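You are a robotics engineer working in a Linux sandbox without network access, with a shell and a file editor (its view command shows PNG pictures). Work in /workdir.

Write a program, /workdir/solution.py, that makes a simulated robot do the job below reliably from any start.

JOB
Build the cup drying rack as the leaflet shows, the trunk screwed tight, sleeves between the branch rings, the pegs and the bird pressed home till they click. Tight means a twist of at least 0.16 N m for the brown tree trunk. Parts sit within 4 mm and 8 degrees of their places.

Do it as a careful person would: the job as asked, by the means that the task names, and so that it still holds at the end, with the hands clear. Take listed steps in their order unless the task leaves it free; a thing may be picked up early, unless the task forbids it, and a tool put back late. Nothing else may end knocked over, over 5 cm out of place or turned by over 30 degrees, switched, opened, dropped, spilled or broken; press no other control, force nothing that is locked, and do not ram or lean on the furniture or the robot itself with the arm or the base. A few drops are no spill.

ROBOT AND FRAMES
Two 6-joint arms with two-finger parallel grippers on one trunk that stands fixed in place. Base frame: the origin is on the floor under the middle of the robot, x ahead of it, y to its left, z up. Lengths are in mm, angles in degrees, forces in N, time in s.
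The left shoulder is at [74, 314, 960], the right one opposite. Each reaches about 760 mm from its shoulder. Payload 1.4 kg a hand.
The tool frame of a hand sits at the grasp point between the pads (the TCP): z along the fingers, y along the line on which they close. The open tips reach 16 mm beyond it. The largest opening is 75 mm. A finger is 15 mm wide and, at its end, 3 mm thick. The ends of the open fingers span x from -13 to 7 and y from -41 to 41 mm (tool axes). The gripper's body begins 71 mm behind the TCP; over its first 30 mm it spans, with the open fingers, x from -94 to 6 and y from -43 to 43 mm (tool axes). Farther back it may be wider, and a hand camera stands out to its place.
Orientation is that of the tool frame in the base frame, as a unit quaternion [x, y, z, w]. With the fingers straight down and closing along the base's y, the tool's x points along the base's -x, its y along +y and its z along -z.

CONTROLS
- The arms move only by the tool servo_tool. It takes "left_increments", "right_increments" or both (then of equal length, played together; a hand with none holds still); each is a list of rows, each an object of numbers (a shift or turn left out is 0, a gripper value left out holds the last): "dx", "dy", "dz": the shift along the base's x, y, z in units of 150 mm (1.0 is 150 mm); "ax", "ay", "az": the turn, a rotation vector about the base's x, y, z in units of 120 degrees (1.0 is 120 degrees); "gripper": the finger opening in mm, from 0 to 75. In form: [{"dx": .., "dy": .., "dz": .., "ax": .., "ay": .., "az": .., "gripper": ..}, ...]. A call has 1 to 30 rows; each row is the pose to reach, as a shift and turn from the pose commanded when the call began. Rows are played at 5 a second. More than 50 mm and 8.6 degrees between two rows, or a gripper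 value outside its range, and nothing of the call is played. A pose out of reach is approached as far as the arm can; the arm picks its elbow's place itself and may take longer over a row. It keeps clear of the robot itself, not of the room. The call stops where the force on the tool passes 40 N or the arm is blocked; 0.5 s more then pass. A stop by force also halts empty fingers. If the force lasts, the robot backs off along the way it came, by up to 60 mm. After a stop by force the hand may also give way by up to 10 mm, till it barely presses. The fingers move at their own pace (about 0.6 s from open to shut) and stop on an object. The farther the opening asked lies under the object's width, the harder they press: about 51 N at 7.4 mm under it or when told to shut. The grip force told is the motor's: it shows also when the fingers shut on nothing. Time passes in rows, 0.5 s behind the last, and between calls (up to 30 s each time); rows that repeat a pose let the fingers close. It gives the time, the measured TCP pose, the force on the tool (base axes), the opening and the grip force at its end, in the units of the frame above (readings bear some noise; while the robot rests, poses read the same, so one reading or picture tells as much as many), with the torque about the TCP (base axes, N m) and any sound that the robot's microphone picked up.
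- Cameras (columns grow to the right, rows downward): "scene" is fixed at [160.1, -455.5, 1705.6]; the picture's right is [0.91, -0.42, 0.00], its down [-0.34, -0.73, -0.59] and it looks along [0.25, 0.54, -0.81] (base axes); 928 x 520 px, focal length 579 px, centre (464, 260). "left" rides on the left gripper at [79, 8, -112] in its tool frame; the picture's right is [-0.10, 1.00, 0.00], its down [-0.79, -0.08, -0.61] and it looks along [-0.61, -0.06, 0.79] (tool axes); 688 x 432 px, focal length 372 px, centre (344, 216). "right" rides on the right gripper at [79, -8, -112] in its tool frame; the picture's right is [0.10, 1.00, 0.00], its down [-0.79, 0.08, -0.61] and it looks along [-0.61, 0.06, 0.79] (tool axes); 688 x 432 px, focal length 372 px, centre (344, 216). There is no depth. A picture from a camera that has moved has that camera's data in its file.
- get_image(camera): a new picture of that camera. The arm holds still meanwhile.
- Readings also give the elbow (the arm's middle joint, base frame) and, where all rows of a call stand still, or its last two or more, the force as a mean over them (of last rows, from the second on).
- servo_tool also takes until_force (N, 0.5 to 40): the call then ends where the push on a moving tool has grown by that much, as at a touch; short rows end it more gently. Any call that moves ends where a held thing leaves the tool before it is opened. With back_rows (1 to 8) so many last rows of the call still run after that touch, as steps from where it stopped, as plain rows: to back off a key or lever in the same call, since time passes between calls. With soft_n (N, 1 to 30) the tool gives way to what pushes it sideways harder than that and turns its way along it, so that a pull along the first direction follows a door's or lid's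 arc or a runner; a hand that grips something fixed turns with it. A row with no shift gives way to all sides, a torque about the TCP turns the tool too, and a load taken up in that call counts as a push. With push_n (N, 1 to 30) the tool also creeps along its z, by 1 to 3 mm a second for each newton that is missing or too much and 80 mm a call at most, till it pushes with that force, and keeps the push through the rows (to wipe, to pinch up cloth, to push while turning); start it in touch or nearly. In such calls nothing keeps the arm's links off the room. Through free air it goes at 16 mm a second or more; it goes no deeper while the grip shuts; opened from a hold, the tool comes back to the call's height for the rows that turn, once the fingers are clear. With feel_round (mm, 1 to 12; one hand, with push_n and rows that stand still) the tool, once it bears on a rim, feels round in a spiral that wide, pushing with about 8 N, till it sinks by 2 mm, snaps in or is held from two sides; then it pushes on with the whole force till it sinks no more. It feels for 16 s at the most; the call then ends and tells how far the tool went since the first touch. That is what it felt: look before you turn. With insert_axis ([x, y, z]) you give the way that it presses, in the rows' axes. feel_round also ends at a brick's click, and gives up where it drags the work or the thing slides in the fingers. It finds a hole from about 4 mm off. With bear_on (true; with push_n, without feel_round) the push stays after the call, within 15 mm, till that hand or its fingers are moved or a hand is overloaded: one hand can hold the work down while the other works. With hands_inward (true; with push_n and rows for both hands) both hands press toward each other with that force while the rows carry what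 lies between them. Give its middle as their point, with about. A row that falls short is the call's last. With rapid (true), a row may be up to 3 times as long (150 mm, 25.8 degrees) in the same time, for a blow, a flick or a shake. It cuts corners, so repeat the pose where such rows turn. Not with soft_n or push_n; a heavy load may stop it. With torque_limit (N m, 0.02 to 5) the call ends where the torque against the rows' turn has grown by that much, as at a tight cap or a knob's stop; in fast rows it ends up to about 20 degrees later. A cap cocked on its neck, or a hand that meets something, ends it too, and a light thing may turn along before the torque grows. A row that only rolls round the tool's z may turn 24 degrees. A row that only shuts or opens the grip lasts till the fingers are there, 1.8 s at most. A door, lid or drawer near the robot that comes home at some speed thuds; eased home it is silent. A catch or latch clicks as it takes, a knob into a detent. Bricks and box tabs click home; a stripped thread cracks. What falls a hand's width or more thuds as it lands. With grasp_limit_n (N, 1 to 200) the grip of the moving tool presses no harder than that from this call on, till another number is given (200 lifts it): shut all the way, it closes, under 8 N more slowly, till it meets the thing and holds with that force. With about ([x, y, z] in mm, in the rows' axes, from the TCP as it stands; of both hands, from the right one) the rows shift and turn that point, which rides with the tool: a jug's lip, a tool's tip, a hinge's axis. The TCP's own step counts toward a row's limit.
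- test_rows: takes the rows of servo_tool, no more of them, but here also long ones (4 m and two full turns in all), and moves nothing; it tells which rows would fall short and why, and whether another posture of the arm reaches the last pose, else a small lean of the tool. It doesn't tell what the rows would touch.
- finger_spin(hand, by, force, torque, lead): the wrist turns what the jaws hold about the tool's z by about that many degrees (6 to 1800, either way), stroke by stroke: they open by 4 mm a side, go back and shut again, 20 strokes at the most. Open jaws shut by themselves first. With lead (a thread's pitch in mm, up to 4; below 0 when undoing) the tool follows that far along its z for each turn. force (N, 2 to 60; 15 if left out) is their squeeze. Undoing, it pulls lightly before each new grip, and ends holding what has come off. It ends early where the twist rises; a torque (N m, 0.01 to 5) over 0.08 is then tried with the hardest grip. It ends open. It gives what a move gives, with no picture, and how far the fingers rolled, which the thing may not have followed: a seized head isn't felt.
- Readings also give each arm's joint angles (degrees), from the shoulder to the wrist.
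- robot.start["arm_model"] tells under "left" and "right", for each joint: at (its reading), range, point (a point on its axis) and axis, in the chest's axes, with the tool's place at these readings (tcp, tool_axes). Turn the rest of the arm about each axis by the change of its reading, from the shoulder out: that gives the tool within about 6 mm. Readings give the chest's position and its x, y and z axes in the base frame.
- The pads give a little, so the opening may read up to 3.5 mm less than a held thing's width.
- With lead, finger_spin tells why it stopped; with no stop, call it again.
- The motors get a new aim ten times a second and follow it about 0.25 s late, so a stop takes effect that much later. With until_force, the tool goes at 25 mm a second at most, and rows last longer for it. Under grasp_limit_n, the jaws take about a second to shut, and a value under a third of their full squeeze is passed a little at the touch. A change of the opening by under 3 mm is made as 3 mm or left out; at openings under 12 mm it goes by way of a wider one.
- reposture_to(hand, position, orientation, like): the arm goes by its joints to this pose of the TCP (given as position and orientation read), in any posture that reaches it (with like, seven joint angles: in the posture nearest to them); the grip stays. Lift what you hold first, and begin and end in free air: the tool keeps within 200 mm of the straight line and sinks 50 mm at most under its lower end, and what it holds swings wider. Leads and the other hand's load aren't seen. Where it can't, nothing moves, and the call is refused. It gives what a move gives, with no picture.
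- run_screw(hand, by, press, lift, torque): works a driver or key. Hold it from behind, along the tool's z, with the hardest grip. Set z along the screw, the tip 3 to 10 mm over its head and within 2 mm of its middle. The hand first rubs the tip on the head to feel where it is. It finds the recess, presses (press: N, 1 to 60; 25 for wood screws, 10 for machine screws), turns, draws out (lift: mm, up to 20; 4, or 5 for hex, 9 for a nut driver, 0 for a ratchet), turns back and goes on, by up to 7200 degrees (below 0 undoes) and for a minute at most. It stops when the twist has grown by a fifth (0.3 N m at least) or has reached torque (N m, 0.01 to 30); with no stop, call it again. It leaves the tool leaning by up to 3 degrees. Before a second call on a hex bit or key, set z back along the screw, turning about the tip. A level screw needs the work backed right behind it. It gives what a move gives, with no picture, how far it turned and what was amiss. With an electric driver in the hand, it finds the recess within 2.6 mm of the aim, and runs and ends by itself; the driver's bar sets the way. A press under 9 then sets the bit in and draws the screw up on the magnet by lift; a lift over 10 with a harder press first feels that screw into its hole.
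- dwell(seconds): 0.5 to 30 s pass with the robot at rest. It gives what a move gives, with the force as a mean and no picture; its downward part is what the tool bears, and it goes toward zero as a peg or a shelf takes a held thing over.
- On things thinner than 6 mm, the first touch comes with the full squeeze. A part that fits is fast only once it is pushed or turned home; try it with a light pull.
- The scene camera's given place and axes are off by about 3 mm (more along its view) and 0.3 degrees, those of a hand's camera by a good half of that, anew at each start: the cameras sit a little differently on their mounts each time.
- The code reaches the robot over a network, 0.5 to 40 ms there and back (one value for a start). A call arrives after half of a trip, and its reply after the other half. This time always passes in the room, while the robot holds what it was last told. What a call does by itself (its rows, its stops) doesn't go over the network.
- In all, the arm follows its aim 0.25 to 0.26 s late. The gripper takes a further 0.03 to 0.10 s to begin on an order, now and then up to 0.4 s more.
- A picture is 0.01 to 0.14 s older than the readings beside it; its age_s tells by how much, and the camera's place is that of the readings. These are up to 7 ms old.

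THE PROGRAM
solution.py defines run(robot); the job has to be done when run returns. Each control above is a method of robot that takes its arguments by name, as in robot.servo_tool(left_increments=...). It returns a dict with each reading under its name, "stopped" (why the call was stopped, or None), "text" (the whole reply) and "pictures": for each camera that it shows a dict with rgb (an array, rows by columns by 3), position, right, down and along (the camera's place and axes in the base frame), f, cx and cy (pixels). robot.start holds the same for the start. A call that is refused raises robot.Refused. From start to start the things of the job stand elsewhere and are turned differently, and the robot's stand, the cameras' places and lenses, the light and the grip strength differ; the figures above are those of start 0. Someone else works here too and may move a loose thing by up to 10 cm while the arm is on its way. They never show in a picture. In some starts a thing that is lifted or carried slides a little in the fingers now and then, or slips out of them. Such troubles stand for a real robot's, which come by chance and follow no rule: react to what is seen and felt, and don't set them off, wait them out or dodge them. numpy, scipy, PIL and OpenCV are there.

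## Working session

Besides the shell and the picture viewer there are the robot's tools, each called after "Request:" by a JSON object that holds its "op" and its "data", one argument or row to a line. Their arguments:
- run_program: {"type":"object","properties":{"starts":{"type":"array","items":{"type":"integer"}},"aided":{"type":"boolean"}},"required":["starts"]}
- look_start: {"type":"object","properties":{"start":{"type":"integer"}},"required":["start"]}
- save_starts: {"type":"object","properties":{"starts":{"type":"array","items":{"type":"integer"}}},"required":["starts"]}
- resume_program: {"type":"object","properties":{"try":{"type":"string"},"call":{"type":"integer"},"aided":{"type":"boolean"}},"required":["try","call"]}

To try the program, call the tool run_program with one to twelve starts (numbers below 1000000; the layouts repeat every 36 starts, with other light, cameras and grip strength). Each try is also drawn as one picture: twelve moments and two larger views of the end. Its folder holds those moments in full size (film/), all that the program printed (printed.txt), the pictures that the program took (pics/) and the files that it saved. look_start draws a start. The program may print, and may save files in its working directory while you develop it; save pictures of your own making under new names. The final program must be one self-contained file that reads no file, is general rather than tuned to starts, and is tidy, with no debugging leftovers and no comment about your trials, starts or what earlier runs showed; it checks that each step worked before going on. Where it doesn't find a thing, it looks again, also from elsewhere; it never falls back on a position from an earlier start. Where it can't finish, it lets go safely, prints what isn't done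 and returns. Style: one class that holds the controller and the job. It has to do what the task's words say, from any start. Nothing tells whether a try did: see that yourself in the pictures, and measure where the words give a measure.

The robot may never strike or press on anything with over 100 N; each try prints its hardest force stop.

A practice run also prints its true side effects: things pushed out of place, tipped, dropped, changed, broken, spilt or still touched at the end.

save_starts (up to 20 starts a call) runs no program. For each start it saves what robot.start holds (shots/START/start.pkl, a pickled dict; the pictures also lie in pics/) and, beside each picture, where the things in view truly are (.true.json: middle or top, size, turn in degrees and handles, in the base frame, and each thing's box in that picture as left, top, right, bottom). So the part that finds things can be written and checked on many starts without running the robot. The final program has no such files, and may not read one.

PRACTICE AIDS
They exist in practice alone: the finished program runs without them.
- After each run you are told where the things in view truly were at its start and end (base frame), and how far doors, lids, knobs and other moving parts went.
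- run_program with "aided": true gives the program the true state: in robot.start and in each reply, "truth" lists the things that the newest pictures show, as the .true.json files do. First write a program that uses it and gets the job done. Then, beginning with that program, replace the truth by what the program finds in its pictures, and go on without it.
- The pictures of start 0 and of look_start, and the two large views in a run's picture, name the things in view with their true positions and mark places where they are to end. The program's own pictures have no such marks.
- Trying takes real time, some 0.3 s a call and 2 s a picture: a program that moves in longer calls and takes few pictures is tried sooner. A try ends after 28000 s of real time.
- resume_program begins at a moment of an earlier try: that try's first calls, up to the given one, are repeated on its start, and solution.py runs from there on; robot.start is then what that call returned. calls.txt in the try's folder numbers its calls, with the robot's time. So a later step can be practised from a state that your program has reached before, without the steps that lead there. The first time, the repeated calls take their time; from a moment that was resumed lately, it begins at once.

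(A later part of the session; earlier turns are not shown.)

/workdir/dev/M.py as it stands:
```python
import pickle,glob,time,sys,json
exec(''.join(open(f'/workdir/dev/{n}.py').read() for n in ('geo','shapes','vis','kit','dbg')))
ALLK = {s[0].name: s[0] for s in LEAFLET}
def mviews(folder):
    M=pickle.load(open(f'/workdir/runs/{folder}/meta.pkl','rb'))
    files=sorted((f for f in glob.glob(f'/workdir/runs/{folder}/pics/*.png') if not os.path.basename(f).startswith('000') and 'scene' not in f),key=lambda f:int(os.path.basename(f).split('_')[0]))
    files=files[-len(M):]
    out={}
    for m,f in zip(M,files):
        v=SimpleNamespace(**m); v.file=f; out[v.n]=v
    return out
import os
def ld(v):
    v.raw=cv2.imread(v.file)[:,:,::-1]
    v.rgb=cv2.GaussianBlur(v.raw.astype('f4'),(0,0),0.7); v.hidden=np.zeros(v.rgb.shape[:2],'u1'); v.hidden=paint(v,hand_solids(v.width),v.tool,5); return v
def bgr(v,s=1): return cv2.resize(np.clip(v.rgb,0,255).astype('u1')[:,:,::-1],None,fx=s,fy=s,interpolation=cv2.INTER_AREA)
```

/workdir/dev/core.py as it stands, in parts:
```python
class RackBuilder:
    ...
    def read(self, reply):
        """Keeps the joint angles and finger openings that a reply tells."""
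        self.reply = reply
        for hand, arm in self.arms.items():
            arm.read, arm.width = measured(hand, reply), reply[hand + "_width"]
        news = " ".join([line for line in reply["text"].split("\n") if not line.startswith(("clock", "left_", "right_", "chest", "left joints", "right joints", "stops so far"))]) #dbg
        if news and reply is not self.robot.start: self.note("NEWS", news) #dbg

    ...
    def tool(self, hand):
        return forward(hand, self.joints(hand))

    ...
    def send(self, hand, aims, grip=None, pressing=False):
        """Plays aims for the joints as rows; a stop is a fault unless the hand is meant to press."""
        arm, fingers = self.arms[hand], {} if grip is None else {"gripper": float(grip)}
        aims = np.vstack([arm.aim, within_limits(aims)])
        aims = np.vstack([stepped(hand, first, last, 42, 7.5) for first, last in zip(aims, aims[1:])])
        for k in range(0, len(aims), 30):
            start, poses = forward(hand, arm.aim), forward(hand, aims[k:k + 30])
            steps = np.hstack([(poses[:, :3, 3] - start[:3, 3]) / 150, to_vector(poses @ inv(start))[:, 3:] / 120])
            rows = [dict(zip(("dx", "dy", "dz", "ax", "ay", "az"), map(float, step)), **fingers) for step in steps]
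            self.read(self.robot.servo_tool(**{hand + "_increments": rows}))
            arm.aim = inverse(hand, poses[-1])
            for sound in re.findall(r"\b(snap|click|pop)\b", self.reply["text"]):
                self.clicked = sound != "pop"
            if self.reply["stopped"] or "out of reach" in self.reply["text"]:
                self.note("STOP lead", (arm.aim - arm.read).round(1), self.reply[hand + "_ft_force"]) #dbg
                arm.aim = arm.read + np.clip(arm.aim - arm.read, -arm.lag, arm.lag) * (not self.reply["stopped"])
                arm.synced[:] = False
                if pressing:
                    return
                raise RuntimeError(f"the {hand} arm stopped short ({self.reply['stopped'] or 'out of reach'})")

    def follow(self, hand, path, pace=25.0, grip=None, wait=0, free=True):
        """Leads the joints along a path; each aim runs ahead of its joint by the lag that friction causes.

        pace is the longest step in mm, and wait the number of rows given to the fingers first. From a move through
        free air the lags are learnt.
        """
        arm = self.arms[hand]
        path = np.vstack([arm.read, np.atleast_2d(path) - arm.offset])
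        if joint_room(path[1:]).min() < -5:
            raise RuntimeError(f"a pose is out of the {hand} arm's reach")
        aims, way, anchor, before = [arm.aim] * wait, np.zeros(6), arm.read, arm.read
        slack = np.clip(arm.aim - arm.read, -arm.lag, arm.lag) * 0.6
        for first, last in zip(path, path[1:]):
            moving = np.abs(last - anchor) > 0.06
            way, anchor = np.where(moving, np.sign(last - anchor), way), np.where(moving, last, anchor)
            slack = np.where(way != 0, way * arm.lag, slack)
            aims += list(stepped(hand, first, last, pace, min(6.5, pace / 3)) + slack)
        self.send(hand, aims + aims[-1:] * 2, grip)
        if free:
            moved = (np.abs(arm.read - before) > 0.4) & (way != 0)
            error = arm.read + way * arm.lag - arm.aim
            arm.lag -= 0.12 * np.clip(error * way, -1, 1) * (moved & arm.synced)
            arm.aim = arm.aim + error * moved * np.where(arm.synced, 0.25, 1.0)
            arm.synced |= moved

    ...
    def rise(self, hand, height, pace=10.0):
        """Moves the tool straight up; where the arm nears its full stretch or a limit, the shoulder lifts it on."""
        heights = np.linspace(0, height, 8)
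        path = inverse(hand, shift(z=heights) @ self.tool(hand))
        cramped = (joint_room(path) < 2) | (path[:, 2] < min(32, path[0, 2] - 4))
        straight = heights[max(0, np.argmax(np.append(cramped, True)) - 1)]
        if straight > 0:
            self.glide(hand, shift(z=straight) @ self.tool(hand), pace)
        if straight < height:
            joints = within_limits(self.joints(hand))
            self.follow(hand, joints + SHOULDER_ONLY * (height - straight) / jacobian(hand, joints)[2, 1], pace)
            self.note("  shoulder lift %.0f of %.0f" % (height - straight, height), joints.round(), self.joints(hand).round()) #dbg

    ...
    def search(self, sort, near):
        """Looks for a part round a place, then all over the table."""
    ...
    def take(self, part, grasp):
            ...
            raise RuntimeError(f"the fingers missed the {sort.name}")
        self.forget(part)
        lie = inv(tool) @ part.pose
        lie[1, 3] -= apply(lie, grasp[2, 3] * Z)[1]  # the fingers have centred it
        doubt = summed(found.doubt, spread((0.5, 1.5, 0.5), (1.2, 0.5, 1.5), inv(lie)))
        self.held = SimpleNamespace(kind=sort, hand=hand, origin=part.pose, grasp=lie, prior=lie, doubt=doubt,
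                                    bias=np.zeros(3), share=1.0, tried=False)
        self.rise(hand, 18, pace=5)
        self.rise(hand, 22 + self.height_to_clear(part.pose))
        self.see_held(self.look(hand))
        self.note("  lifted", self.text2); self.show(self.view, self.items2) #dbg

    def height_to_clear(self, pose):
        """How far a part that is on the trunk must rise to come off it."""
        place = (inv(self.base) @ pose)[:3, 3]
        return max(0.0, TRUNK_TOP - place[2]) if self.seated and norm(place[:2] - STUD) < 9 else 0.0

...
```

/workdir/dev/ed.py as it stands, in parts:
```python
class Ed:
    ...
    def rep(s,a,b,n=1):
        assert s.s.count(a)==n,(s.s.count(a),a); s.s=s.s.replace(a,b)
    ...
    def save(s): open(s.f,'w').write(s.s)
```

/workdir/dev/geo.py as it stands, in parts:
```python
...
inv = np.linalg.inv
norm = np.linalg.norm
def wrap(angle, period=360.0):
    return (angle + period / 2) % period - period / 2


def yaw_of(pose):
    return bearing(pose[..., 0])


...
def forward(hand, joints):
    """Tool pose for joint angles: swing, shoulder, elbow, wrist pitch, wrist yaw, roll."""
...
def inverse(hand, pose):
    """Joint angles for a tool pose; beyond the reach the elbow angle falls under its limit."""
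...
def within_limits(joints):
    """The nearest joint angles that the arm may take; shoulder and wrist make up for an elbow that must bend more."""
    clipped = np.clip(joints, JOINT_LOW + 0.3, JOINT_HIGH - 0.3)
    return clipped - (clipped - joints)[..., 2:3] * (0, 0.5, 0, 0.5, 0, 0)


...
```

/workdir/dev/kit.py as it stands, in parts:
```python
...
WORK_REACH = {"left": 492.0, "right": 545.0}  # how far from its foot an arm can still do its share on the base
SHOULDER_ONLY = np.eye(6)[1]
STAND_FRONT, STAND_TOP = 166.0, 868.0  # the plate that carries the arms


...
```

```bash
cd /workdir/dev; cp core.py core_061.py; cat ed.py; python3 - <<'EOF'
exec(open('ed.py').read())
e=Ed('core.py')
e.rep('''            if self.reply["stopped"] or "out of reach" in self.reply["text"]:
                self.note("STOP lead", (arm.aim - arm.read).round(1), self.reply[hand + "_ft_force"]) #dbg
                arm.aim = arm.read + np.clip(arm.aim - arm.read, -arm.lag, arm.lag) * (not self.reply["stopped"])
                arm.synced[:] = False
                if pressing:
                    return
                raise RuntimeError(f"the {hand} arm stopped short ({self.reply['stopped'] or 'out of reach'})")
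''','''            stopped = self.reply["stopped"]
            if stopped or "out of reach" in self.reply["text"]:
                self.note("STOP lead", (arm.aim - arm.read).round(1), self.reply[hand + "_ft_force"]) #dbg
                arm.aim, arm.synced[:] = arm.read.copy(), False
                if not stopped:
                    self.steady(hand)
                if pressing or not stopped and np.ptp(aims, axis=0).max() < 0.01:
                    return
                raise RuntimeError(f"the {hand} arm stopped short ({stopped or 'out of reach'})")

    def steady(self, hand):
        """Makes the pose in which an arm stands its aim, where the two have come apart."""
        arm = self.arms[hand]
        pose = forward(hand, within_limits(arm.read))
        self.read(self.robot.reposture_to(hand=hand, position=pose[:3, 3].tolist(),
                                          orientation=Rotation.from_matrix(pose[:3, :3]).as_quat().tolist(),
                                          like=self.reply[hand + "_joint angles"]))
        arm.aim, arm.synced[:] = inverse(hand, pose), False
''')
e.rep('''    def follow(self, hand, path, pace=25.0, grip=None, wait=0, free=True):
        """Leads the joints along a path; each aim runs ahead of its joint by the lag that friction causes.

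        pace is the longest step in mm, and wait the number of rows given to the fingers first. From a move through
        free air the lags are learnt.
        """
''','''    def follow(self, hand, path, pace=25.0, grip=None, wait=0, free=True, anew=True):
        """Leads the joints along a path; each aim runs ahead of its joint by the lag that friction causes.

        pace is the longest step in mm, and wait the number of rows given to the fingers first. A move through free
        air must arrive, if need be with its end played anew; from it the lags are learnt.
        """
''')
e.rep('''        if free:
            moved = (np.abs(arm.read - before) > 0.4) & (way != 0)
''','''        miss = norm((forward(hand, within_limits(path[-1])) - forward(hand, arm.read))[:3, 3])
        if free and miss > 7: self.note("  miss %.0f" % miss, (arm.read - path[-1]).round(1), arm.read.round()) #dbg
        if free and miss > 15:
            self.steady(hand)
            if miss > 40 or not anew:
                raise RuntimeError(f"the {hand} arm did not get where it was sent")
            self.follow(hand, path[-1] + arm.offset, min(pace, 10), anew=False)
        elif free and arm.read[2] > STRETCHED:
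            moved = (np.abs(arm.read - before) > 0.4) & (way != 0)
''')
e.rep('''(path[:, 2] < min(32, path[0, 2] - 4))''','''(path[:, 2] < min(STRETCHED, path[0, 2] - 4))''')
e.rep('''        self.rise(hand, 22 + self.height_to_clear(part.pose))''','''        self.rise(hand, 40 + self.height_to_clear(part.pose) + (tool - self.tool(hand))[2, 3])''')
e.save()
e=Ed('kit.py')
e.rep('''SHOULDER_ONLY = np.eye(6)[1]
''','''SHOULDER_ONLY = np.eye(6)[1]
STRETCHED = 32.0  # the elbow angle under which a small shift of the tool turns the joints a long way
''')
e.save()
EOF
cd /workdir; grep -E "MISS|IN |TROUBLE|base off|hauled|gap|enter margin|CHECK " runs/061_start1523/log.txt | cut -c1-150 | head -120
```

```text
class Ed:
    def __init__(s,f): s.f='/workdir/dev/'+f; s.s=open(s.f).read()
    def rep(s,a,b,n=1):
        assert s.s.count(a)==n,(s.s.count(a),a); s.s=s.s.replace(a,b)
    def span(s,a,b,new):
        assert s.s.count(a)==1,(s.s.count(a),a)
        i=s.s.index(a); j=s.s.index(b,i+1) if b else len(s.s); s.s=s.s[:i]+new+s.s[j:]
    def save(s): open(s.f,'w').write(s.s)
  35 gap 12.5
  35 base off [-11.94  -8.65   0.  ] 129.4392136433837
  35 gap 12.5
  43 hauled, off by [-3.7 -4.9  3.2 -0.5  0.2 -2.9]
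  48 base off [-9.14  3.19  0.  ] 2.6256361827734054
  72   enter margin 13.3 [42. 48. 59. 43.  1.  2.]
  86   IN trunk attempt (0.3, 0) []
  92   CHECK trunk 0.97/100 [-0.1 -0.2 -0.1] lean 0.8 yaw 0.1 click False base 1.00/89 by [ 2.   0.3  1.3 -0.  -0.  -0. ]
 194 gap 12.5
 194 base off [-11.2    1.37   0.  ] 4.386975528362143
 205   enter margin 11.1 [-26.  60.  54.  36.   2.   4.]
 221   IN yellow peg attempt (0, 0) []
 224   CHECK yellow peg 0.89/98 [-0.2 -0.1  0.5] lean 0.7 yaw 0.0 click True base 0.99/101 by [ 2.8 -0.2  2.5 -0.2 -0.1  0.4]
 235   enter margin 13.7 [-25.  55.  64.  37.   0.   1.]
 250   IN yellow peg attempt (0, 0) []
 253   CHECK yellow peg 0.87/88 [-0.2 -0.   0.8] lean 0.4 yaw 0.2 click True base 0.95/145 by [ 2.  -0.2  2.2 -0.2 -0.2  0.2]
 262   enter margin 8.8 [-22.  48.  76.  36.  16.  37.]
 274   IN yellow peg attempt (0, 0) []
 277   CHECK yellow peg 0.93/95 [-0.3  0.1  0.5] lean 0.8 yaw 0.4 click True base 1.00/241 by [ 2.3 -0.   1.8 -0.1 -0.1  0.2]
 287   enter margin 11.3 [-22.  38.  94.  23.  -1.  -1.]
 303   IN yellow peg attempt (0, 0) []
 306   CHECK yellow peg 0.88/92 [-0.4  0.8 -1.6] lean 3.0 yaw 0.4 click True base 0.99/198 by [ 3.2 -0.5  1.4 -0.3 -0.3  0.3]
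 317   enter margin 14.6 [-23.  57.  60.  26.  -2.  -1.]
 339   MISS teal peg attempt (0, 0) []
 350   IN teal peg attempt (0, 0) []
 353   CHECK teal peg 0.97/195 [-0.3  0.4  0.8] lean 0.5 yaw -0.5 click True base 1.00/58 by [-1.1  0.6  3.1 -0.5 -0.1 -0.2]
 362   enter margin 9.9 [-21.  57.  52.  45.   2.   4.]
 379   IN teal peg attempt (0, 0) []
 382   CHECK teal peg 0.95/127 [-0.2 -0.4  3. ] lean 1.3 yaw 0.2 click True base 0.98/62 by [ 2.6 -0.6  1.3 -0.1 -0.   0.5]
 393   enter margin 9.8 [-18.  49.  71.  37.   7.  16.]
 405   MISS teal peg attempt (0, 0) []
 419   IN teal peg attempt (0, 0) []
 422   CHECK teal peg 0.92/162 [-0.3  1.4 -0.6] lean 2.6 yaw 0.2 click True base 1.00/101 by [ 1.   0.   0.9 -0.1 -0.1  0.2]
 433   enter margin 10.4 [-17.  39.  84.  32.   7.  18.]
 450   IN teal peg attempt (0, 0) []
 453   CHECK teal peg 0.84/134 [-0.   0.9 -2. ] lean 2.6 yaw -0.2 click True base 1.00/125 by [ 1.4 -0.6  1.9 -0.2 -0.3  0.3]
 462   enter margin 4.4 [-37.  56.  55.  58.   0.  10.]
 462 route 4 lack -1 gap 40 [26.  9.] tried 30
 481   MISS hoop attempt (0.3, 0) []
 496   MISS hoop attempt (4, 0) [0.5, 8.1, 8.6, 9.7, 10.6, 12.7, 14.1]
 509   MISS hoop attempt (0, 0) []
 535   MISS hoop attempt (-3, 0) [1.9, 2.5, 5.0, 7.0, 7.0, 7.3, 10.0]
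 554   MISS hoop attempt (4, 1) [0.7, 4.2, 8.9, 10.1, 9.8, 10.0, 10.3]
 576   MISS hoop attempt (4, -1) [1.1, 1.8, 2.4, 2.6, 3.7, 6.8, 23.5]
 590   MISS hoop attempt (-1.5, 0) []
 601   MISS hoop attempt (1.8, 0) []
 621   MISS hoop attempt (6, 0) [1.0, 1.7, 2.8, 3.2, 11.5, 11.7, 11.9]
 650   MISS hoop attempt (-5, 0) [4.0, 4.9, 6.8, 6.7, 8.6, 10.1, 13.7]
 651 TROUBLE the hoop would not go in
 654 gap 12.5
 654 base off [-10.51  -2.59   0.  ] 3.893223963025946
 654   enter margin 4.3 [-35.  56.  54.  59.   3.  12.]
 676   MISS hoop attempt (0.3, 0) []
 698   MISS hoop attempt (4, 0) [0.7, 2.3, 2.7, 3.9, 8.3, 8.9, 8.9]
 710   MISS hoop attempt (0, 0) []
 731   MISS hoop attempt (-3, 0) [0.7, 1.1, 1.3, 3.4, 3.8, 4.1, 4.4]
 743   MISS hoop attempt (4, 1) [1.0, 1.5, 1.7, 2.3, 13.8]
 763   MISS hoop attempt (4, -1) [1.6, 2.3, 2.5, 3.6, 12.0, 16.6]
 777   MISS hoop attempt (-1.5, 0) []
 793   MISS hoop attempt (1.8, 0) []
 811   MISS hoop attempt (6, 0) [1.1, 2.1, 2.6, 14.2, 27.0]
 849   MISS hoop attempt (-5, 0) [0.7, 0.6, 3.7, 4.1, 7.5, 10.6, 11.5]
 850 TROUBLE the hoop would not go in
 853 gap 12.5
 853 base off [-13.1   -1.47   0.  ] 3.8486553020043175
 853   enter margin 3.8 [-35.  57.  53.  60.   3.  12.]
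 877   MISS hoop attempt (0.3, 0) []
 895   MISS hoop attempt (4, 0) [2.9, 4.1, 7.2, 7.8, 7.9, 7.8, 8.3]
 929   MISS hoop attempt (0, 0) []
 945   MISS hoop attempt (-3, 0) [1.8, 1.6, 3.1, 7.4, 8.3, 10.3, 12.2]
 984   MISS hoop attempt (4, 1) [0.9, 1.8, 1.8, 2.8, 3.9, 14.4]
1007   IN hoop attempt (4, -1) [2.9, 3.5, 8.5, 8.6, 8.7, 9.0, 9.6]
1014   CHECK hoop 0.81/183 [0.  0.5 0.1] lean 0.3 yaw -0.2 click False base 1.00/193 by [-1.1 -1.4  1.9 -0.1 -0.1 -0.1]
1014 route 3 lack -4 gap 40 [ 6. 18.] tried 43
1024   enter margin 4.1 [-39.  56.  55.  59.   2.   7.]
1047   MISS hoop attempt (0.3, 0) []
1058   MISS hoop attempt (4, 0) [1.9, 9.7, 17.5]
1071   IN hoop attempt (0, 0) []
1078   CHECK hoop 0.96/221 [-0.1  0.2  0.1] lean 0.1 yaw 0.0 click False base 1.00/149 by [ 2.  -0.7  1.7 -0.2 -0.2  0.2]
1089   enter margin 5.1 [-43.  54.  59.  56.  -2.   3.]
1116   IN hoop attempt (0.3, 0) []
1123   CHECK hoop 0.91/210 [ 0.3  0.2 -0.3] lean 0.8 yaw 0.3 click False base 1.00/116 by [ 0.8 -0.9  1.4 -0.4 -0.1  0.2]
1132   enter margin 5.0 [-46.  53.  60.  56.  -0.   0.]
1144   IN hoop attempt (0.3, 0) []
1151   CHECK hoop 0.93/215 [0.4 0.1 0.6] lean 0.4 yaw 0.1 click False base 1.00/78 by [ 2.1 -0.5  1.5 -0.4 -0.1  0.2]
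1161   enter margin 10.2 [34. 60. 55. 40. -0. -1.]
1175   IN holder attempt (0, 0) []
1180   CHECK holder 0.77/134 [-0.2  0.5  0.2] lean 0.3 yaw -0.3 click False base 1.00/43 by [ 0.5 -0.4  1.8  0.1 -0.2  0.3]
1189   enter margin 8.6 [42. 41. 58. 46. -0. -1.]
1204   IN green ring attempt (0.3, 0) []
1210   CHECK green ring 0.89/377 [-0.2 -0.  -0.5] lean 0.5 yaw -0.2 click False base 1.00/21 tru 1.00/147 by [ 0.9 -0.3  0.6  0.1 -0.1 -0.3]
1219   enter margin 5.5 [42. 40. 60. 44. -1. -1.]
1235   IN sleeve attempt (0.3, 0) []
1241   CHECK sleeve 0.76/87 [ 0.1 -0.7 -0.4] lean 0.2 yaw 0.1 click False base 1.00/20 tru 0.99/109 gre 0.94/295 by [ 0.4 -0.6  1.   0.1 -0.7  0.1]
1250   enter margin 8.6 [42. 41. 57. 46. -1. -1.]
1268   IN orange ring attempt (0.3, 0) []
1274   CHECK orange ring 0.88/329 [ 0.6  0.2 -1.1] lean 0.3 yaw -0.5 click False base 0.00/0 tru 1.00/64 gre 0.98/99 sle 1.00/37 by [-0.3 -0.5  0.  -0
1283   enter margin 5.5 [42. 41. 58. 46.  1.  3.]
1297   IN sleeve attempt (0.3, 0) []
1303   CHECK sleeve 0.72/81 [-0.1  0.3 -0.3] lean 1.1 yaw -0.2 click False base 0.00/0 tru 1.00/32 gre 0.96/103 sle 0.00/0 ora 0.94/231 by [ 0.4  0.3 
1314   enter margin 5.8 [42. 42. 56. 47. -0. -0.]
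1327   IN pink ring attempt (0.3, 0) []
1333   CHECK pink ring 0.84/271 [ 0.4 -0.5 -0.6] lean 0.3 yaw 0.5 click False base 0.00/0 tru 0.00/0 gre 0.90/56 sle 0.00/0 ora 0.89/25 sle 0.81/13 by
1343   enter margin 4.4 [ 38.  47.  47.  56. -20. -30.]
1365   IN bird attempt (0, 0) []
1369   CHECK bird 0.89/110 [-0.1  0.5  0.5] lean 1.4 yaw 0.8 click True base 0.00/0 tru 0.00/0 gre 0.00/0 sle 0.00/0 ora 1.00/42 sle 0.00/0 pin 0.96/1
```

```bash
cd /workdir; awk '$1>=453 && $1<=680' runs/061_start1523/log.txt | cut -c1-175 | sed 's/\[\[.*//' | head -90
```

```text
 453   CHECK teal peg 0.84/134 [-0.   0.9 -2. ] lean 2.6 yaw -0.2 click True base 1.00/125 by [ 1.4 -0.6  1.9 -0.2 -0.3  0.3]
 453 CHECKPOINT step 9 t=1086
 453 plan hoop [441. 298. 749.] worth 16.1 margin 5.3
 453 take hoop [441. 298. 749.] tilt 10 z 64 [ -0.  33. 101.  37.  -0.  -2.]
 456   seen 0.74/166 [ 0.5 -3.1  0.7 -0.3 -1.2  1.1]
 459   grip 11.2 off [ 0.4  0.4 -0.9  0.1  0.  -0.1] moved [ 0.1 -0.3  0.2]
 462   lifted held 0.84/161 w0.84 by [-1.6  1.5 -2.6  1.1  1.9  0. ]
 462   enter margin 4.4 [-37.  56.  55.  58.   0.  10.]
 462 route 4 lack -1 gap 40 [26.  9.] tried 30
 465     at [-32.6   0.9  21.1] lean 1.0 held 0.86/164 by [ 0.   0.2 -0.2  0.1  0.1  0.2] base 0.99/193 by [ 0.9 -0.5  2.4 -0.5  0.1  0.2]
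 469     at [-30.1  -1.4   7. ] lean 0.7 held 0.82/153 by [ 0.3  0.1 -0.3  0.1 -0.3  0.1] base 0.97/195 by [-1.   1.8 -0.9  0.2  0.1 -0.2]
 475       lined up in 6 [ 0.5  0.1 -0.1] from 1.1 
 476       dropped [-31.7  -0.5   1.3]
 479     at [-32.5   5.   -1.4] lean 1.0 held 0.78/148 by [ 0.3  0.1 -0.2  0.1 -0.3 -0. ] base 0.98/199 by [-0.4 -0.  -2.4  0.4  0.  -0. ]
 481     at [-31.5   4.4   1.9] lean 1.0 held 0.80/143 by [ 1.  -0.5  3.3 -0.9 -0.5  0.9] base 0.97/187 by [-0.3  0.  -1.1  0.   0.1 -0. ]
 481   MISS hoop attempt (0.3, 0) []
 486     at [-32.    2.4   7.4] lean 0.7 held 0.83/151 by [-0.9  1.8  0.2  0.8  0.5 -0.9] base 0.98/180 by [ 0.4 -0.1 -0.6  0.1  0.   0. ]
 488       lined up in 2 [-0.6  0.   0.1] from 2.0 
 489       dropped [-31.2   9.5  -2.4]
 496   MISS hoop attempt (4, 0) [0.5, 8.1, 8.6, 9.7, 10.6, 12.7, 14.1]
 501     at [-26.1  -2.1   5.5] lean 1.6 held 0.83/153 by [ 2.   1.2  2.1 -0.  -1.1  1.8] base 0.96/197 by [-2.8 -0.6  0.1  0.   0.  -0.2]
 502       lined up in 1 [-0.3 -0.3 -0.1] from 4.6 
 503     at [-30.4  -2.1   5.7] lean 0.7 held 0.80/146 by [ 0.1  1.3  2.   0.   0.1 -0.1] base 0.97/186 by [ 0.2  0.1 -0.  -0.1  0.   0. ]
 503       lined up in 0 [-0.1 -0.2  0. ] from 0.3 []
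 504       dropped [-30.8   1.   -3. ]
 507     at [-31.   -0.1  -0.6] lean 0.7 held 0.80/145 by [ 0.4  0.3  2.8 -0.7 -0.2  0.3] base 0.97/183 by [ 1.   0.2 -2.3  0.3 -0.1  0. ]
 509     at [-31.1  -0.2  -0.4] lean 0.7 held 0.81/145 by [ 0.1  1.3  2.2  0.   0.1 -0.1] base 0.97/182 by [-0.1  0.5 -0.6  0.1  0.1 -0. ]
 509   MISS hoop attempt (0, 0) []
 514     at [-30.8  -1.3   7.4] lean 0.6 held 0.81/147 by [ 0.2  1.4  0.1  0.5 -0.1 -0.1] base 0.98/190 by [ 0.2 -0.2 -0.3 -0.1 -0.1  0. ]
 517       lined up in 3 [ 0.1 -0.1  0.2] from 4.6 
 518     at [-30.4  -6.7   8.1] lean 0.8 held 0.77/143 by [ 0.2  0.1  2.  -0.5  0.1  0.2] base 0.97/195 by [-0.2  0.2  0.   0.  -0.   0.1]
 525       lined up in 7 [ 0.2 -0.4  0.1] from 0.6 
 526       dropped [-31.2  -1.3  -1.5]
 535     at [-32.9   6.2   1.9] lean 1.8 held 0.80/146 by [-0.4  1.2  2.5 -0.   0.  -1.3] base 0.98/188 by [ 1.1  0.6 -2.4  0.5 -0.  -0.1]
 535   MISS hoop attempt (-3, 0) [1.9, 2.5, 5.0, 7.0, 7.0, 7.3, 10.0]
 540     at [-30.6   0.    7.2] lean 0.5 held 0.78/146 by [ 0.7  2.2  1.3  0.7 -0.1  0.9] base 0.97/190 by [-0.3  0.2 -0.1  0.   0.  -0.1]
 542       lined up in 2 [-0.  -0.4  0.1] from 1.5 
 543       dropped [-31.9   6.3  -2.3]
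 552     at [-31.1  -2.   -2.8] lean 0.2 held 0.81/148 by [0.4 2.3 4.  0.1 0.  0.1] base 0.97/183 by [ 0.5 -0.1 -1.6  0.3  0.  -0. ]
 554     at [-31.   -1.8  -2.5] lean 0.2 held 0.80/146 by [ 0.3  2.1  3.4  0.  -0.   0. ] base 0.98/192 by [ 0.6  0.7 -1.4  0.1  0.   0. ]
 554   MISS hoop attempt (4, 1) [0.7, 4.2, 8.9, 10.1, 9.8, 10.0, 10.3]
 559     at [-31.9  -1.2   8.7] lean 1.0 held 0.80/146 by [-0.2  0.2  0.1 -0.1  0.1 -0.3] base 0.98/199 by [ 2.3 -0.1  0.9 -0.1 -0.   0.2]
 567       lined up in 8 [ 0.5 -0.4  0. ] from 3.1 
 568     at [-28.9   1.3   7. ] lean 0.9 held 0.82/149 by [ 0.3  0.4  0.4  0.2 -0.2  0.1] base 0.96/182 by [-0.3  0.4  0.1  0.  -0.   0.1]
 568       lined up in 0 [-0.3 -0.4 -0. ] from 0.5 []
 569       dropped [-29.2   4.6  -1.7]
 576   MISS hoop attempt (4, -1) [1.1, 1.8, 2.4, 2.6, 3.7, 6.8, 23.5]
 581     at [-28.8  -4.2   7.5] lean 1.4 held 0.85/153 by [ 0.6  0.4  1.7 -0.5 -0.4  0.3] base 0.99/201 by [-0.9  0.6 -0.7  0.2  0.1 -0.1]
 586       lined up in 5 [0.2 0.2 0. ] from 1.8 
 587       dropped [-31.4   0.6  -0.8]
 590     at [-31.7   0.8   0.4] lean 0.5 held 0.81/148 by [ 0.2 -0.1  0.9 -0.3 -0.1  0. ] base 0.96/178 by [ 0.9 -0.4 -1.9  0.2 -0.1 -0. ]
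 590   MISS hoop attempt (-1.5, 0) []
 595     at [-32.   -0.4   4.5] lean 0.1 held 0.80/146 by [ 0.1  1.6  1.3  0.5  0.1 -0.1] base 0.96/186 by [ 1.1 -0.6 -0.  -0.2 -0.1  0. ]
 597       lined up in 2 [-0.4 -0.2  0.1] from 1.4 
 598       dropped [-30.6   2.9  -0.3]
 601     at [-30.9   2.9   0.6] lean 0.7 held 0.79/143 by [ 0.2  0.7  1.1 -0.  -0.1 -0. ] base 0.98/187 by [-0.3  0.3 -1.5  0.4 -0.  -0.1]
 601   MISS hoop attempt (1.8, 0) []
 606     at [-31.4   3.1   8.8] lean 0.5 held 0.87/158 by [ 0.   0.9  0.7  0.2  0.  -0.1] base 0.98/177 by [ 0.4  0.2 -0.   0.1 -0.   0. ]
 609       lined up in 3 [ 0.3 -0.5  0.2] from 1.3 
 610       dropped [-31.1   8.5  -1.9]
 619     at [-30.6  -1.1  -2.3] lean 0.8 held 0.79/140 by [0.1 1.1 1.6 0.1 0.  0.1] base 0.98/187 by [-1.9  0.2 -1.9  0.2  0.  -0.2]
 621     at [-30.4  -0.8  -2.3] lean 0.9 held 0.80/144 by [ 0.2  1.1  1.6  0.  -0.  -0. ] base 0.98/175 by [ 0.3  0.1 -0.9  0.1  0.  -0. ]
 621   MISS hoop attempt (6, 0) [1.0, 1.7, 2.8, 3.2, 11.5, 11.7, 11.9]
 626     at [-30.2 -10.5   5.5] lean 1.7 held 0.81/149 by [-0.2 -1.  -0.  -0.8  0.1 -0.3] base 0.97/180 by [ 0.  -0.4  0.2 -0.1 -0.   0.1]
 634       lined up in 8 [0.  0.3 0.1] from 3.4 
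 635     at [-29.7  -8.6  10.4] lean 1.3 held 0.82/150 by [ 0.2 -0.3 -0.7  0.  -0.1  0.1] base 0.99/188 by [-0.9 -0.4 -0.3  0.   0.  -0. ]
 640       lined up in 5 [-0.2 -0.3 -0.1] from 0.9 
 641       dropped [-31.4  -4.7   0.7]
 650     at [-33.2   5.9   2.3] lean 1.8 held 0.83/153 by [ 0.  -0.6 -0.8  0.  -0.1  0.1] base 0.98/190 by [ 0.5  0.9 -2.4  0.5 -0.  -0.1]
 650   MISS hoop attempt (-5, 0) [4.0, 4.9, 6.8, 6.7, 8.6, 10.1, 13.7]
 651 TROUBLE the hoop would not go in
 651 CHECKPOINT trouble t=1545
 654 search base 1.00 170 [484.51  38.59 762.74   0.43  -0.04  44.38]
 654 gap 12.5
 654 base off [-10.51  -2.59   0.  ] 3.893223963025946
 654   enter margin 4.3 [-35.  56.  54.  59.   3.  12.]
 656     at [-23.8   7.7  21. ] lean 1.7 held 0.86/160 by [-1.5  1.4  0.4  0.6  0.7 -1.8] base 0.86/193 by [-6.6 -4.4  2.7 -0.2  0.1 -0.7]
 660     at [-30.   -5.5   8. ] lean 0.8 held 0.83/155 by [ 0.2  1.1  1.4  0.1 -0.1  0.1] base 0.98/198 by [-0.5  1.  -0.9  0.1  0.1 -0.1]
 670       lined up in 10 [ 0.5  0.  -0.1] from 2.7 
 671       dropped [-32.4   2.8  -2.7]
 674     at [-33.1   3.   -2.5] lean 1.4 held 0.81/103 by [-0.2  1.2  1.3  0.1  0.2 -0.1] base 0.96/191 by [ 0.2  0.6 -3.2  0.3  0.   0. ]
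 676     at [-31.1   2.2   0. ] lean 0.4 held 0.84/149 by [ 2.1  0.4  4.2 -0.9 -0.9  2.1] base 0.98/193 by [-0.1  0.7 -1.   0.1  0.  -0. ]
 676   MISS hoop attempt (0.3, 0) []
```

```bash
cd /workdir; python3 - <<'EOF'
import cv2,numpy as np
f='runs/061_start1523/'
ims=[cv2.imread(f+'o%04d.jpg'%n) for n in (456,503,507,552)]
cv2.imwrite('z.png',np.vstack([np.hstack(ims[:2]),np.hstack(ims[2:])]))
EOF
sed -n 1,152p dev/shapes.py | grep -n -A16 "def hoop_model"
```

```text
81:def hoop_model(planted=False, r=3.15, bend=18.0, top=62.0, half=6.0, length=11.0, low=54.3, high=70.7, edge=2.7):
82-    angle = np.radians(np.arange(0, 91, 22.5))
83-    side = [(0, 35, 11.5 + r)] + [(0, 35 - bend + bend * np.cos(a), top - bend + bend * np.sin(a)) for a in angle]
84-    path = np.array(side + [(0, -y, z) for _, y, z in side[::-1]])
85-    low, high = np.array([-half, -length, low]), np.array([half, length, high])
86-    block = np.vstack([box(*zip(low + cut, high - cut)) for cut in edge * (1 - np.eye(3))])
87-    pins = [lathe((0, 1.7), (1.5, 2.7), (14, 2.7)) + (0, y, 0) for y in (-35, 35)]
88-    return model("white", wire(path, r) + [block] + ([] if planted else pins))
89-
90-
91-def bird_model():
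92-    beak = apply(shift(-12.1, 0, 28) @ turn(1, -90), lathe((0, 2.0), (4, 0.2)))
93-    tail = apply(shift(7, 0, 20.5) @ turn(1, -18), box((0, 12.6), (-2.9, 2.9), (-2, 2)))
94-    return model("red", [np.vstack([lathe((0, 11), (14, 11)), ball((0, 0, 15.5), 11.4, 300)]),
95-                         ball((-5.2, 0, 28.2), 7.1), tail], insets=[model("yellow", [beak])])
96-
97-
```

View /workdir/z.png

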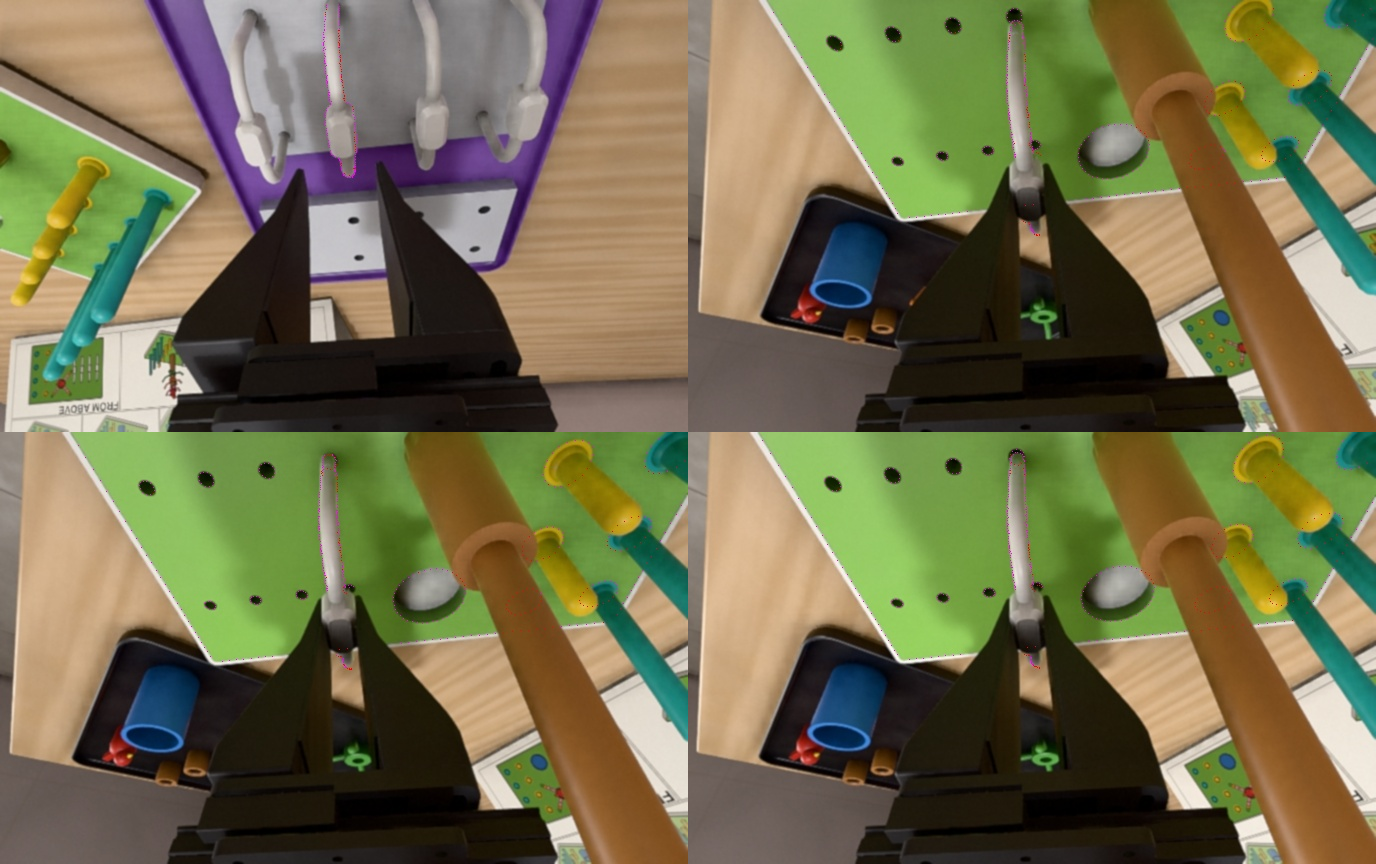

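```bash
cd /workdir; cat > dev/k1.py <<'EOF'
exec(open('/workdir/dev/M.py').read())
import re
rows=[]
for d in sorted(glob.glob('/workdir/runs/059_start*')+glob.glob('/workdir/runs/061_start*')):
    f=os.path.basename(d)
    M=pickle.load(open(d+'/meta.pkl','rb')); T=dict(pickle.load(open(d+'/truth.pkl','rb')))
    log=open(d+'/log.txt').read().split('\n')
    takes=[int(l.split()[0]) for l in log if 'take hoop' in l]
    ev=[(int(l.split()[0]),'IN' in l) for l in log if re.search('(IN|MISS) hoop',l)]
    for t0,t1 in zip(takes,takes[1:]+[10**6]):
        ms=[m for m in M if t0<m['n']<t1 and m['kind']=='hoop']
        if len(ms)<3: continue
        errs=[];mis=[]
        for m in ms[2:]:
            tr=T.get(m['n'])
            if not tr: continue
            b=[t for t in tr if 'base' in t['name']]
            P=m['tool']@m['grasp']
            hs=[t for t in tr if 'hoop' in t['name']]
            if not b or not hs: continue
            h=min(hs,key=lambda t:norm(np.array(t['centre'][:2])-P[:2,3]))
            if norm(np.array(h['centre'][:2])-P[:2,3])>30: continue
            est=wrap(yaw_of(inv(m['base'])@P),90); tru=wrap(h['yaw']-b[0]['yaw'],90)
            g=m['grasp']; ny=(inv(g)[:3,:3]@Y); ny=ny*np.sign(ny[0])
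            errs.append(est-tru); mis.append(np.degrees(ny[1:]))
        if errs:
            n=sum(1 for k,_ in ev if t0<k<t1)
            rows.append((np.median(errs),*np.median(mis,0),n)); print(f,t0,'err %.1f'%np.median(errs),'pad normal in hoop',np.median(mis,0).round(1),'tries',n)
print(h)
R=np.array(rows); print(R.mean(0),R.std(0)); print(np.corrcoef(R.T).round(2))
EOF
python3 dev/k1.py
```

```text
059_start1500 433 err 0.2 pad normal in hoop [-0.1  0.4] tries 1
059_start1500 466 err 0.1 pad normal in hoop [ 0.1 -0.8] tries 1
059_start1500 494 err -0.4 pad normal in hoop [-0.1  1.3] tries 1
059_start1500 529 err 0.0 pad normal in hoop [0.1 0.5] tries 1
059_start1501 414 err -0.9 pad normal in hoop [ 0.1 -0. ] tries 1
059_start1501 441 err 0.3 pad normal in hoop [ 0.1 -0.3] tries 1
059_start1501 479 err 0.3 pad normal in hoop [-0.  -0.5] tries 1
059_start1501 507 err -0.1 pad normal in hoop [-0.1 -1. ] tries 1
059_start1502 386 err 1.0 pad normal in hoop [-0.2 -0.3] tries 1
059_start1502 415 err -0.0 pad normal in hoop [0.1 0.5] tries 1
059_start1502 446 err -0.1 pad normal in hoop [0.4 1.2] tries 1
059_start1502 474 err 0.1 pad normal in hoop [-0.2 -0. ] tries 1
059_start1503 423 err 1.2 pad normal in hoop [-0.5  0.3] tries 3
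059_start1503 484 err 1.0 pad normal in hoop [-0.3 -0.3] tries 1
059_start1503 516 err 0.4 pad normal in hoop [-0.2 -0.4] tries 1
059_start1503 544 err 0.1 pad normal in hoop [-0.2 -0.2] tries 3
059_start1504 445 err -0.3 pad normal in hoop [0.1 0.1] tries 1
059_start1504 480 err -0.2 pad normal in hoop [-0.2  0.7] tries 1
059_start1504 515 err -0.3 pad normal in hoop [0.1 0.6] tries 1
059_start1504 541 err -0.1 pad normal in hoop [0.2 1.1] tries 1
059_start1505 427 err -0.2 pad normal in hoop [-0.1 -1. ] tries 1
059_start1505 457 err 0.2 pad normal in hoop [-0.3  0. ] tries 1
059_start1505 493 err -0.1 pad normal in hoop [ 0.1 -1.3] tries 1
059_start1505 520 err -1.1 pad normal in hoop [0.2 0. ] tries 1
059_start1506 411 err 0.1 pad normal in hoop [-0.1  0.9] tries 1
059_start1506 448 err 0.2 pad normal in hoop [ 0.1 -0.7] tries 1
059_start1506 477 err 0.9 pad normal in hoop [0.1 1.1] tries 1
059_start1506 504 err 0.4 pad normal in hoop [0.2 2. ] tries 1
059_start1507 399 err 1.2 pad normal in hoop [0.  0.7] tries 1
059_start1507 427 err 1.1 pad normal in hoop [ 0.  -1.8] tries 1
059_start1507 459 err 0.0 pad normal in hoop [ 0.3 -0.2] tries 1
059_start1507 489 err 0.6 pad normal in hoop [ 0.3 -1.2] tries 1
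059_start1508 494 err -0.3 pad normal in hoop [ 0.1 -0.5] tries 1
059_start1508 525 err -0.1 pad normal in hoop [0.4 0. ] tries 1
059_start1508 556 err -0.0 pad normal in hoop [ 0.3 -0.2] tries 1
059_start1508 583 err -0.8 pad normal in hoop [0.5 0.9] tries 1
059_start1509 432 err 0.7 pad normal in hoop [-0.  1.] tries 1
059_start1509 480 err 0.8 pad normal in hoop [0.1 1.2] tries 1
059_start1509 509 err 0.8 pad normal in hoop [0.2 1.9] tries 1
059_start1509 541 err 0.4 pad normal in hoop [0.1 1.9] tries 1
059_start1510 424 err 0.3 pad normal in hoop [-0.3 -1.1] tries 1
059_start1510 456 err 0.3 pad normal in hoop [-0.3  0.6] tries 1
059_start1510 485 err -0.1 pad normal in hoop [-0.  1.] tries 1
059_start1510 517 err 0.1 pad normal in hoop [0.2 1. ] tries 1
059_start1511 415 err 0.1 pad normal in hoop [ 0.3 -0.8] tries 1
059_start1511 444 err -0.0 pad normal in hoop [-0.  -0.7] tries 3
059_start1511 505 err 0.1 pad normal in hoop [ 0.2 -0.6] tries 1
059_start1511 541 err 0.1 pad normal in hoop [ 0.1 -1.4] tries 1
061_start1512 505 err 1.0 pad normal in hoop [-0.   0.8] tries 1
061_start1512 536 err -0.0 pad normal in hoop [-0.2 -1.2] tries 1
061_start1512 572 err -0.1 pad normal in hoop [0.7 0.5] tries 1
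061_start1512 610 err 0.2 pad normal in hoop [-0.1  0.1] tries 1
061_start1513 560 err 0.6 pad normal in hoop [-0.3  2.5] tries 1
061_start1513 587 err 0.1 pad normal in hoop [-0.3  1.3] tries 1
061_start1513 658 err 0.2 pad normal in hoop [-0.3  1.6] tries 1
061_start1514 432 err -0.8 pad normal in hoop [ 0.3 -0.3] tries 1
061_start1514 464 err -0.2 pad normal in hoop [ 0.7 -0.8] tries 1
061_start1514 494 err -0.2 pad normal in hoop [-0.  -1.2] tries 1
061_start1514 531 err 0.2 pad normal in hoop [-0.2 -0.3] tries 1
061_start1515 440 err 0.9 pad normal in hoop [-0.4  0.2] tries 2
061_start1515 507 err 0.1 pad normal in hoop [-0.4  0.1] tries 1
061_start1515 540 err 0.1 pad normal in hoop [-0.2  1.7] tries 1
061_start1515 567 err 0.2 pad normal in hoop [0.1 1. ] tries 1
061_start1516 389 err 0.3 pad normal in hoop [-0.1 -0.7] tries 1
061_start1516 417 err 0.2 pad normal in hoop [ 0.2 -2.2] tries 1
061_start1516 454 err 0.0 pad normal in hoop [ 0.2 -0.7] tries 1
061_start1516 482 err -0.6 pad normal in hoop [0.2 1.2] tries 1
061_start1517 458 err 0.2 pad normal in hoop [0.1 0.5] tries 1
061_start1517 492 err 0.1 pad normal in hoop [0.1 0.2] tries 1
061_start1517 519 err -1.0 pad normal in hoop [0.4 0. ] tries 1
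061_start1517 549 err -0.8 pad normal in hoop [0.2 0.5] tries 1
061_start1518 405 err 0.2 pad normal in hoop [-0.1  0. ] tries 1
061_start1518 435 err 0.1 pad normal in hoop [ 0.3 -0. ] tries 1
061_start1518 468 err -0.1 pad normal in hoop [0.2 0.4] tries 2
061_start1518 528 err -0.1 pad normal in hoop [ 0.1 -0.2] tries 1
061_start1519 400 err -0.2 pad normal in hoop [-0.2  1.2] tries 1
061_start1519 431 err -0.2 pad normal in hoop [0.2 0.5] tries 1
061_start1519 463 err -0.3 pad normal in hoop [0.2 0.6] tries 1
061_start1519 495 err -0.5 pad normal in hoop [0.2 0.4] tries 2
061_start1520 421 err -0.1 pad normal in hoop [-0.3 -0.7] tries 1
061_start1520 449 err 0.2 pad normal in hoop [-0.  0.] tries 1
061_start1520 479 err -0.1 pad normal in hoop [-0.1  1.1] tries 1
061_start1520 514 err -0.8 pad normal in hoop [0.1 1.7] tries 1
061_start1521 436 err 0.0 pad normal in hoop [0.1 1.1] tries 1
061_start1521 467 err -0.4 pad normal in hoop [0.6 1.7] tries 1
061_start1521 498 err -0.6 pad normal in hoop [0.4 1.5] tries 2
061_start1521 551 err -0.7 pad normal in hoop [ 0.4 -1.2] tries 1
061_start1522 403 err 1.0 pad normal in hoop [-0.3  0.9] tries 2
061_start1522 455 err 0.0 pad normal in hoop [-0.   0.8] tries 1
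061_start1522 487 err 0.3 pad normal in hoop [-0.3  1.1] tries 1
061_start1522 524 err 0.1 pad normal in hoop [0.2 1.2] tries 1
061_start1523 453 err 1.9 pad normal in hoop [-1.9 -0.5] tries 26
061_start1523 1014 err 0.1 pad normal in hoop [ 0.1 -0.3] tries 3
061_start1523 1078 err 0.1 pad normal in hoop [0.4 2. ] tries 1
061_start1523 1123 err -0.1 pad normal in hoop [0.4 0.8] tries 1
{'name': 'white plate hoop', 'centre': [404.0, -54.0, 788.0], 'size': [12.0, 77.0, 71.0], 'yaw': -138.0, 'tilt': 0, 'foot_top_z': [753.0, 824.0]}
[0.09 0.03 0.25 1.4 ] [0.51 0.32 0.95 2.58]
[[ 1.   -0.56 -0.01  0.38]
 [-0.56  1.    0.06 -0.63]
 [-0.01  0.06  1.   -0.09]
 [ 0.38 -0.63 -0.09  1.  ]]
```

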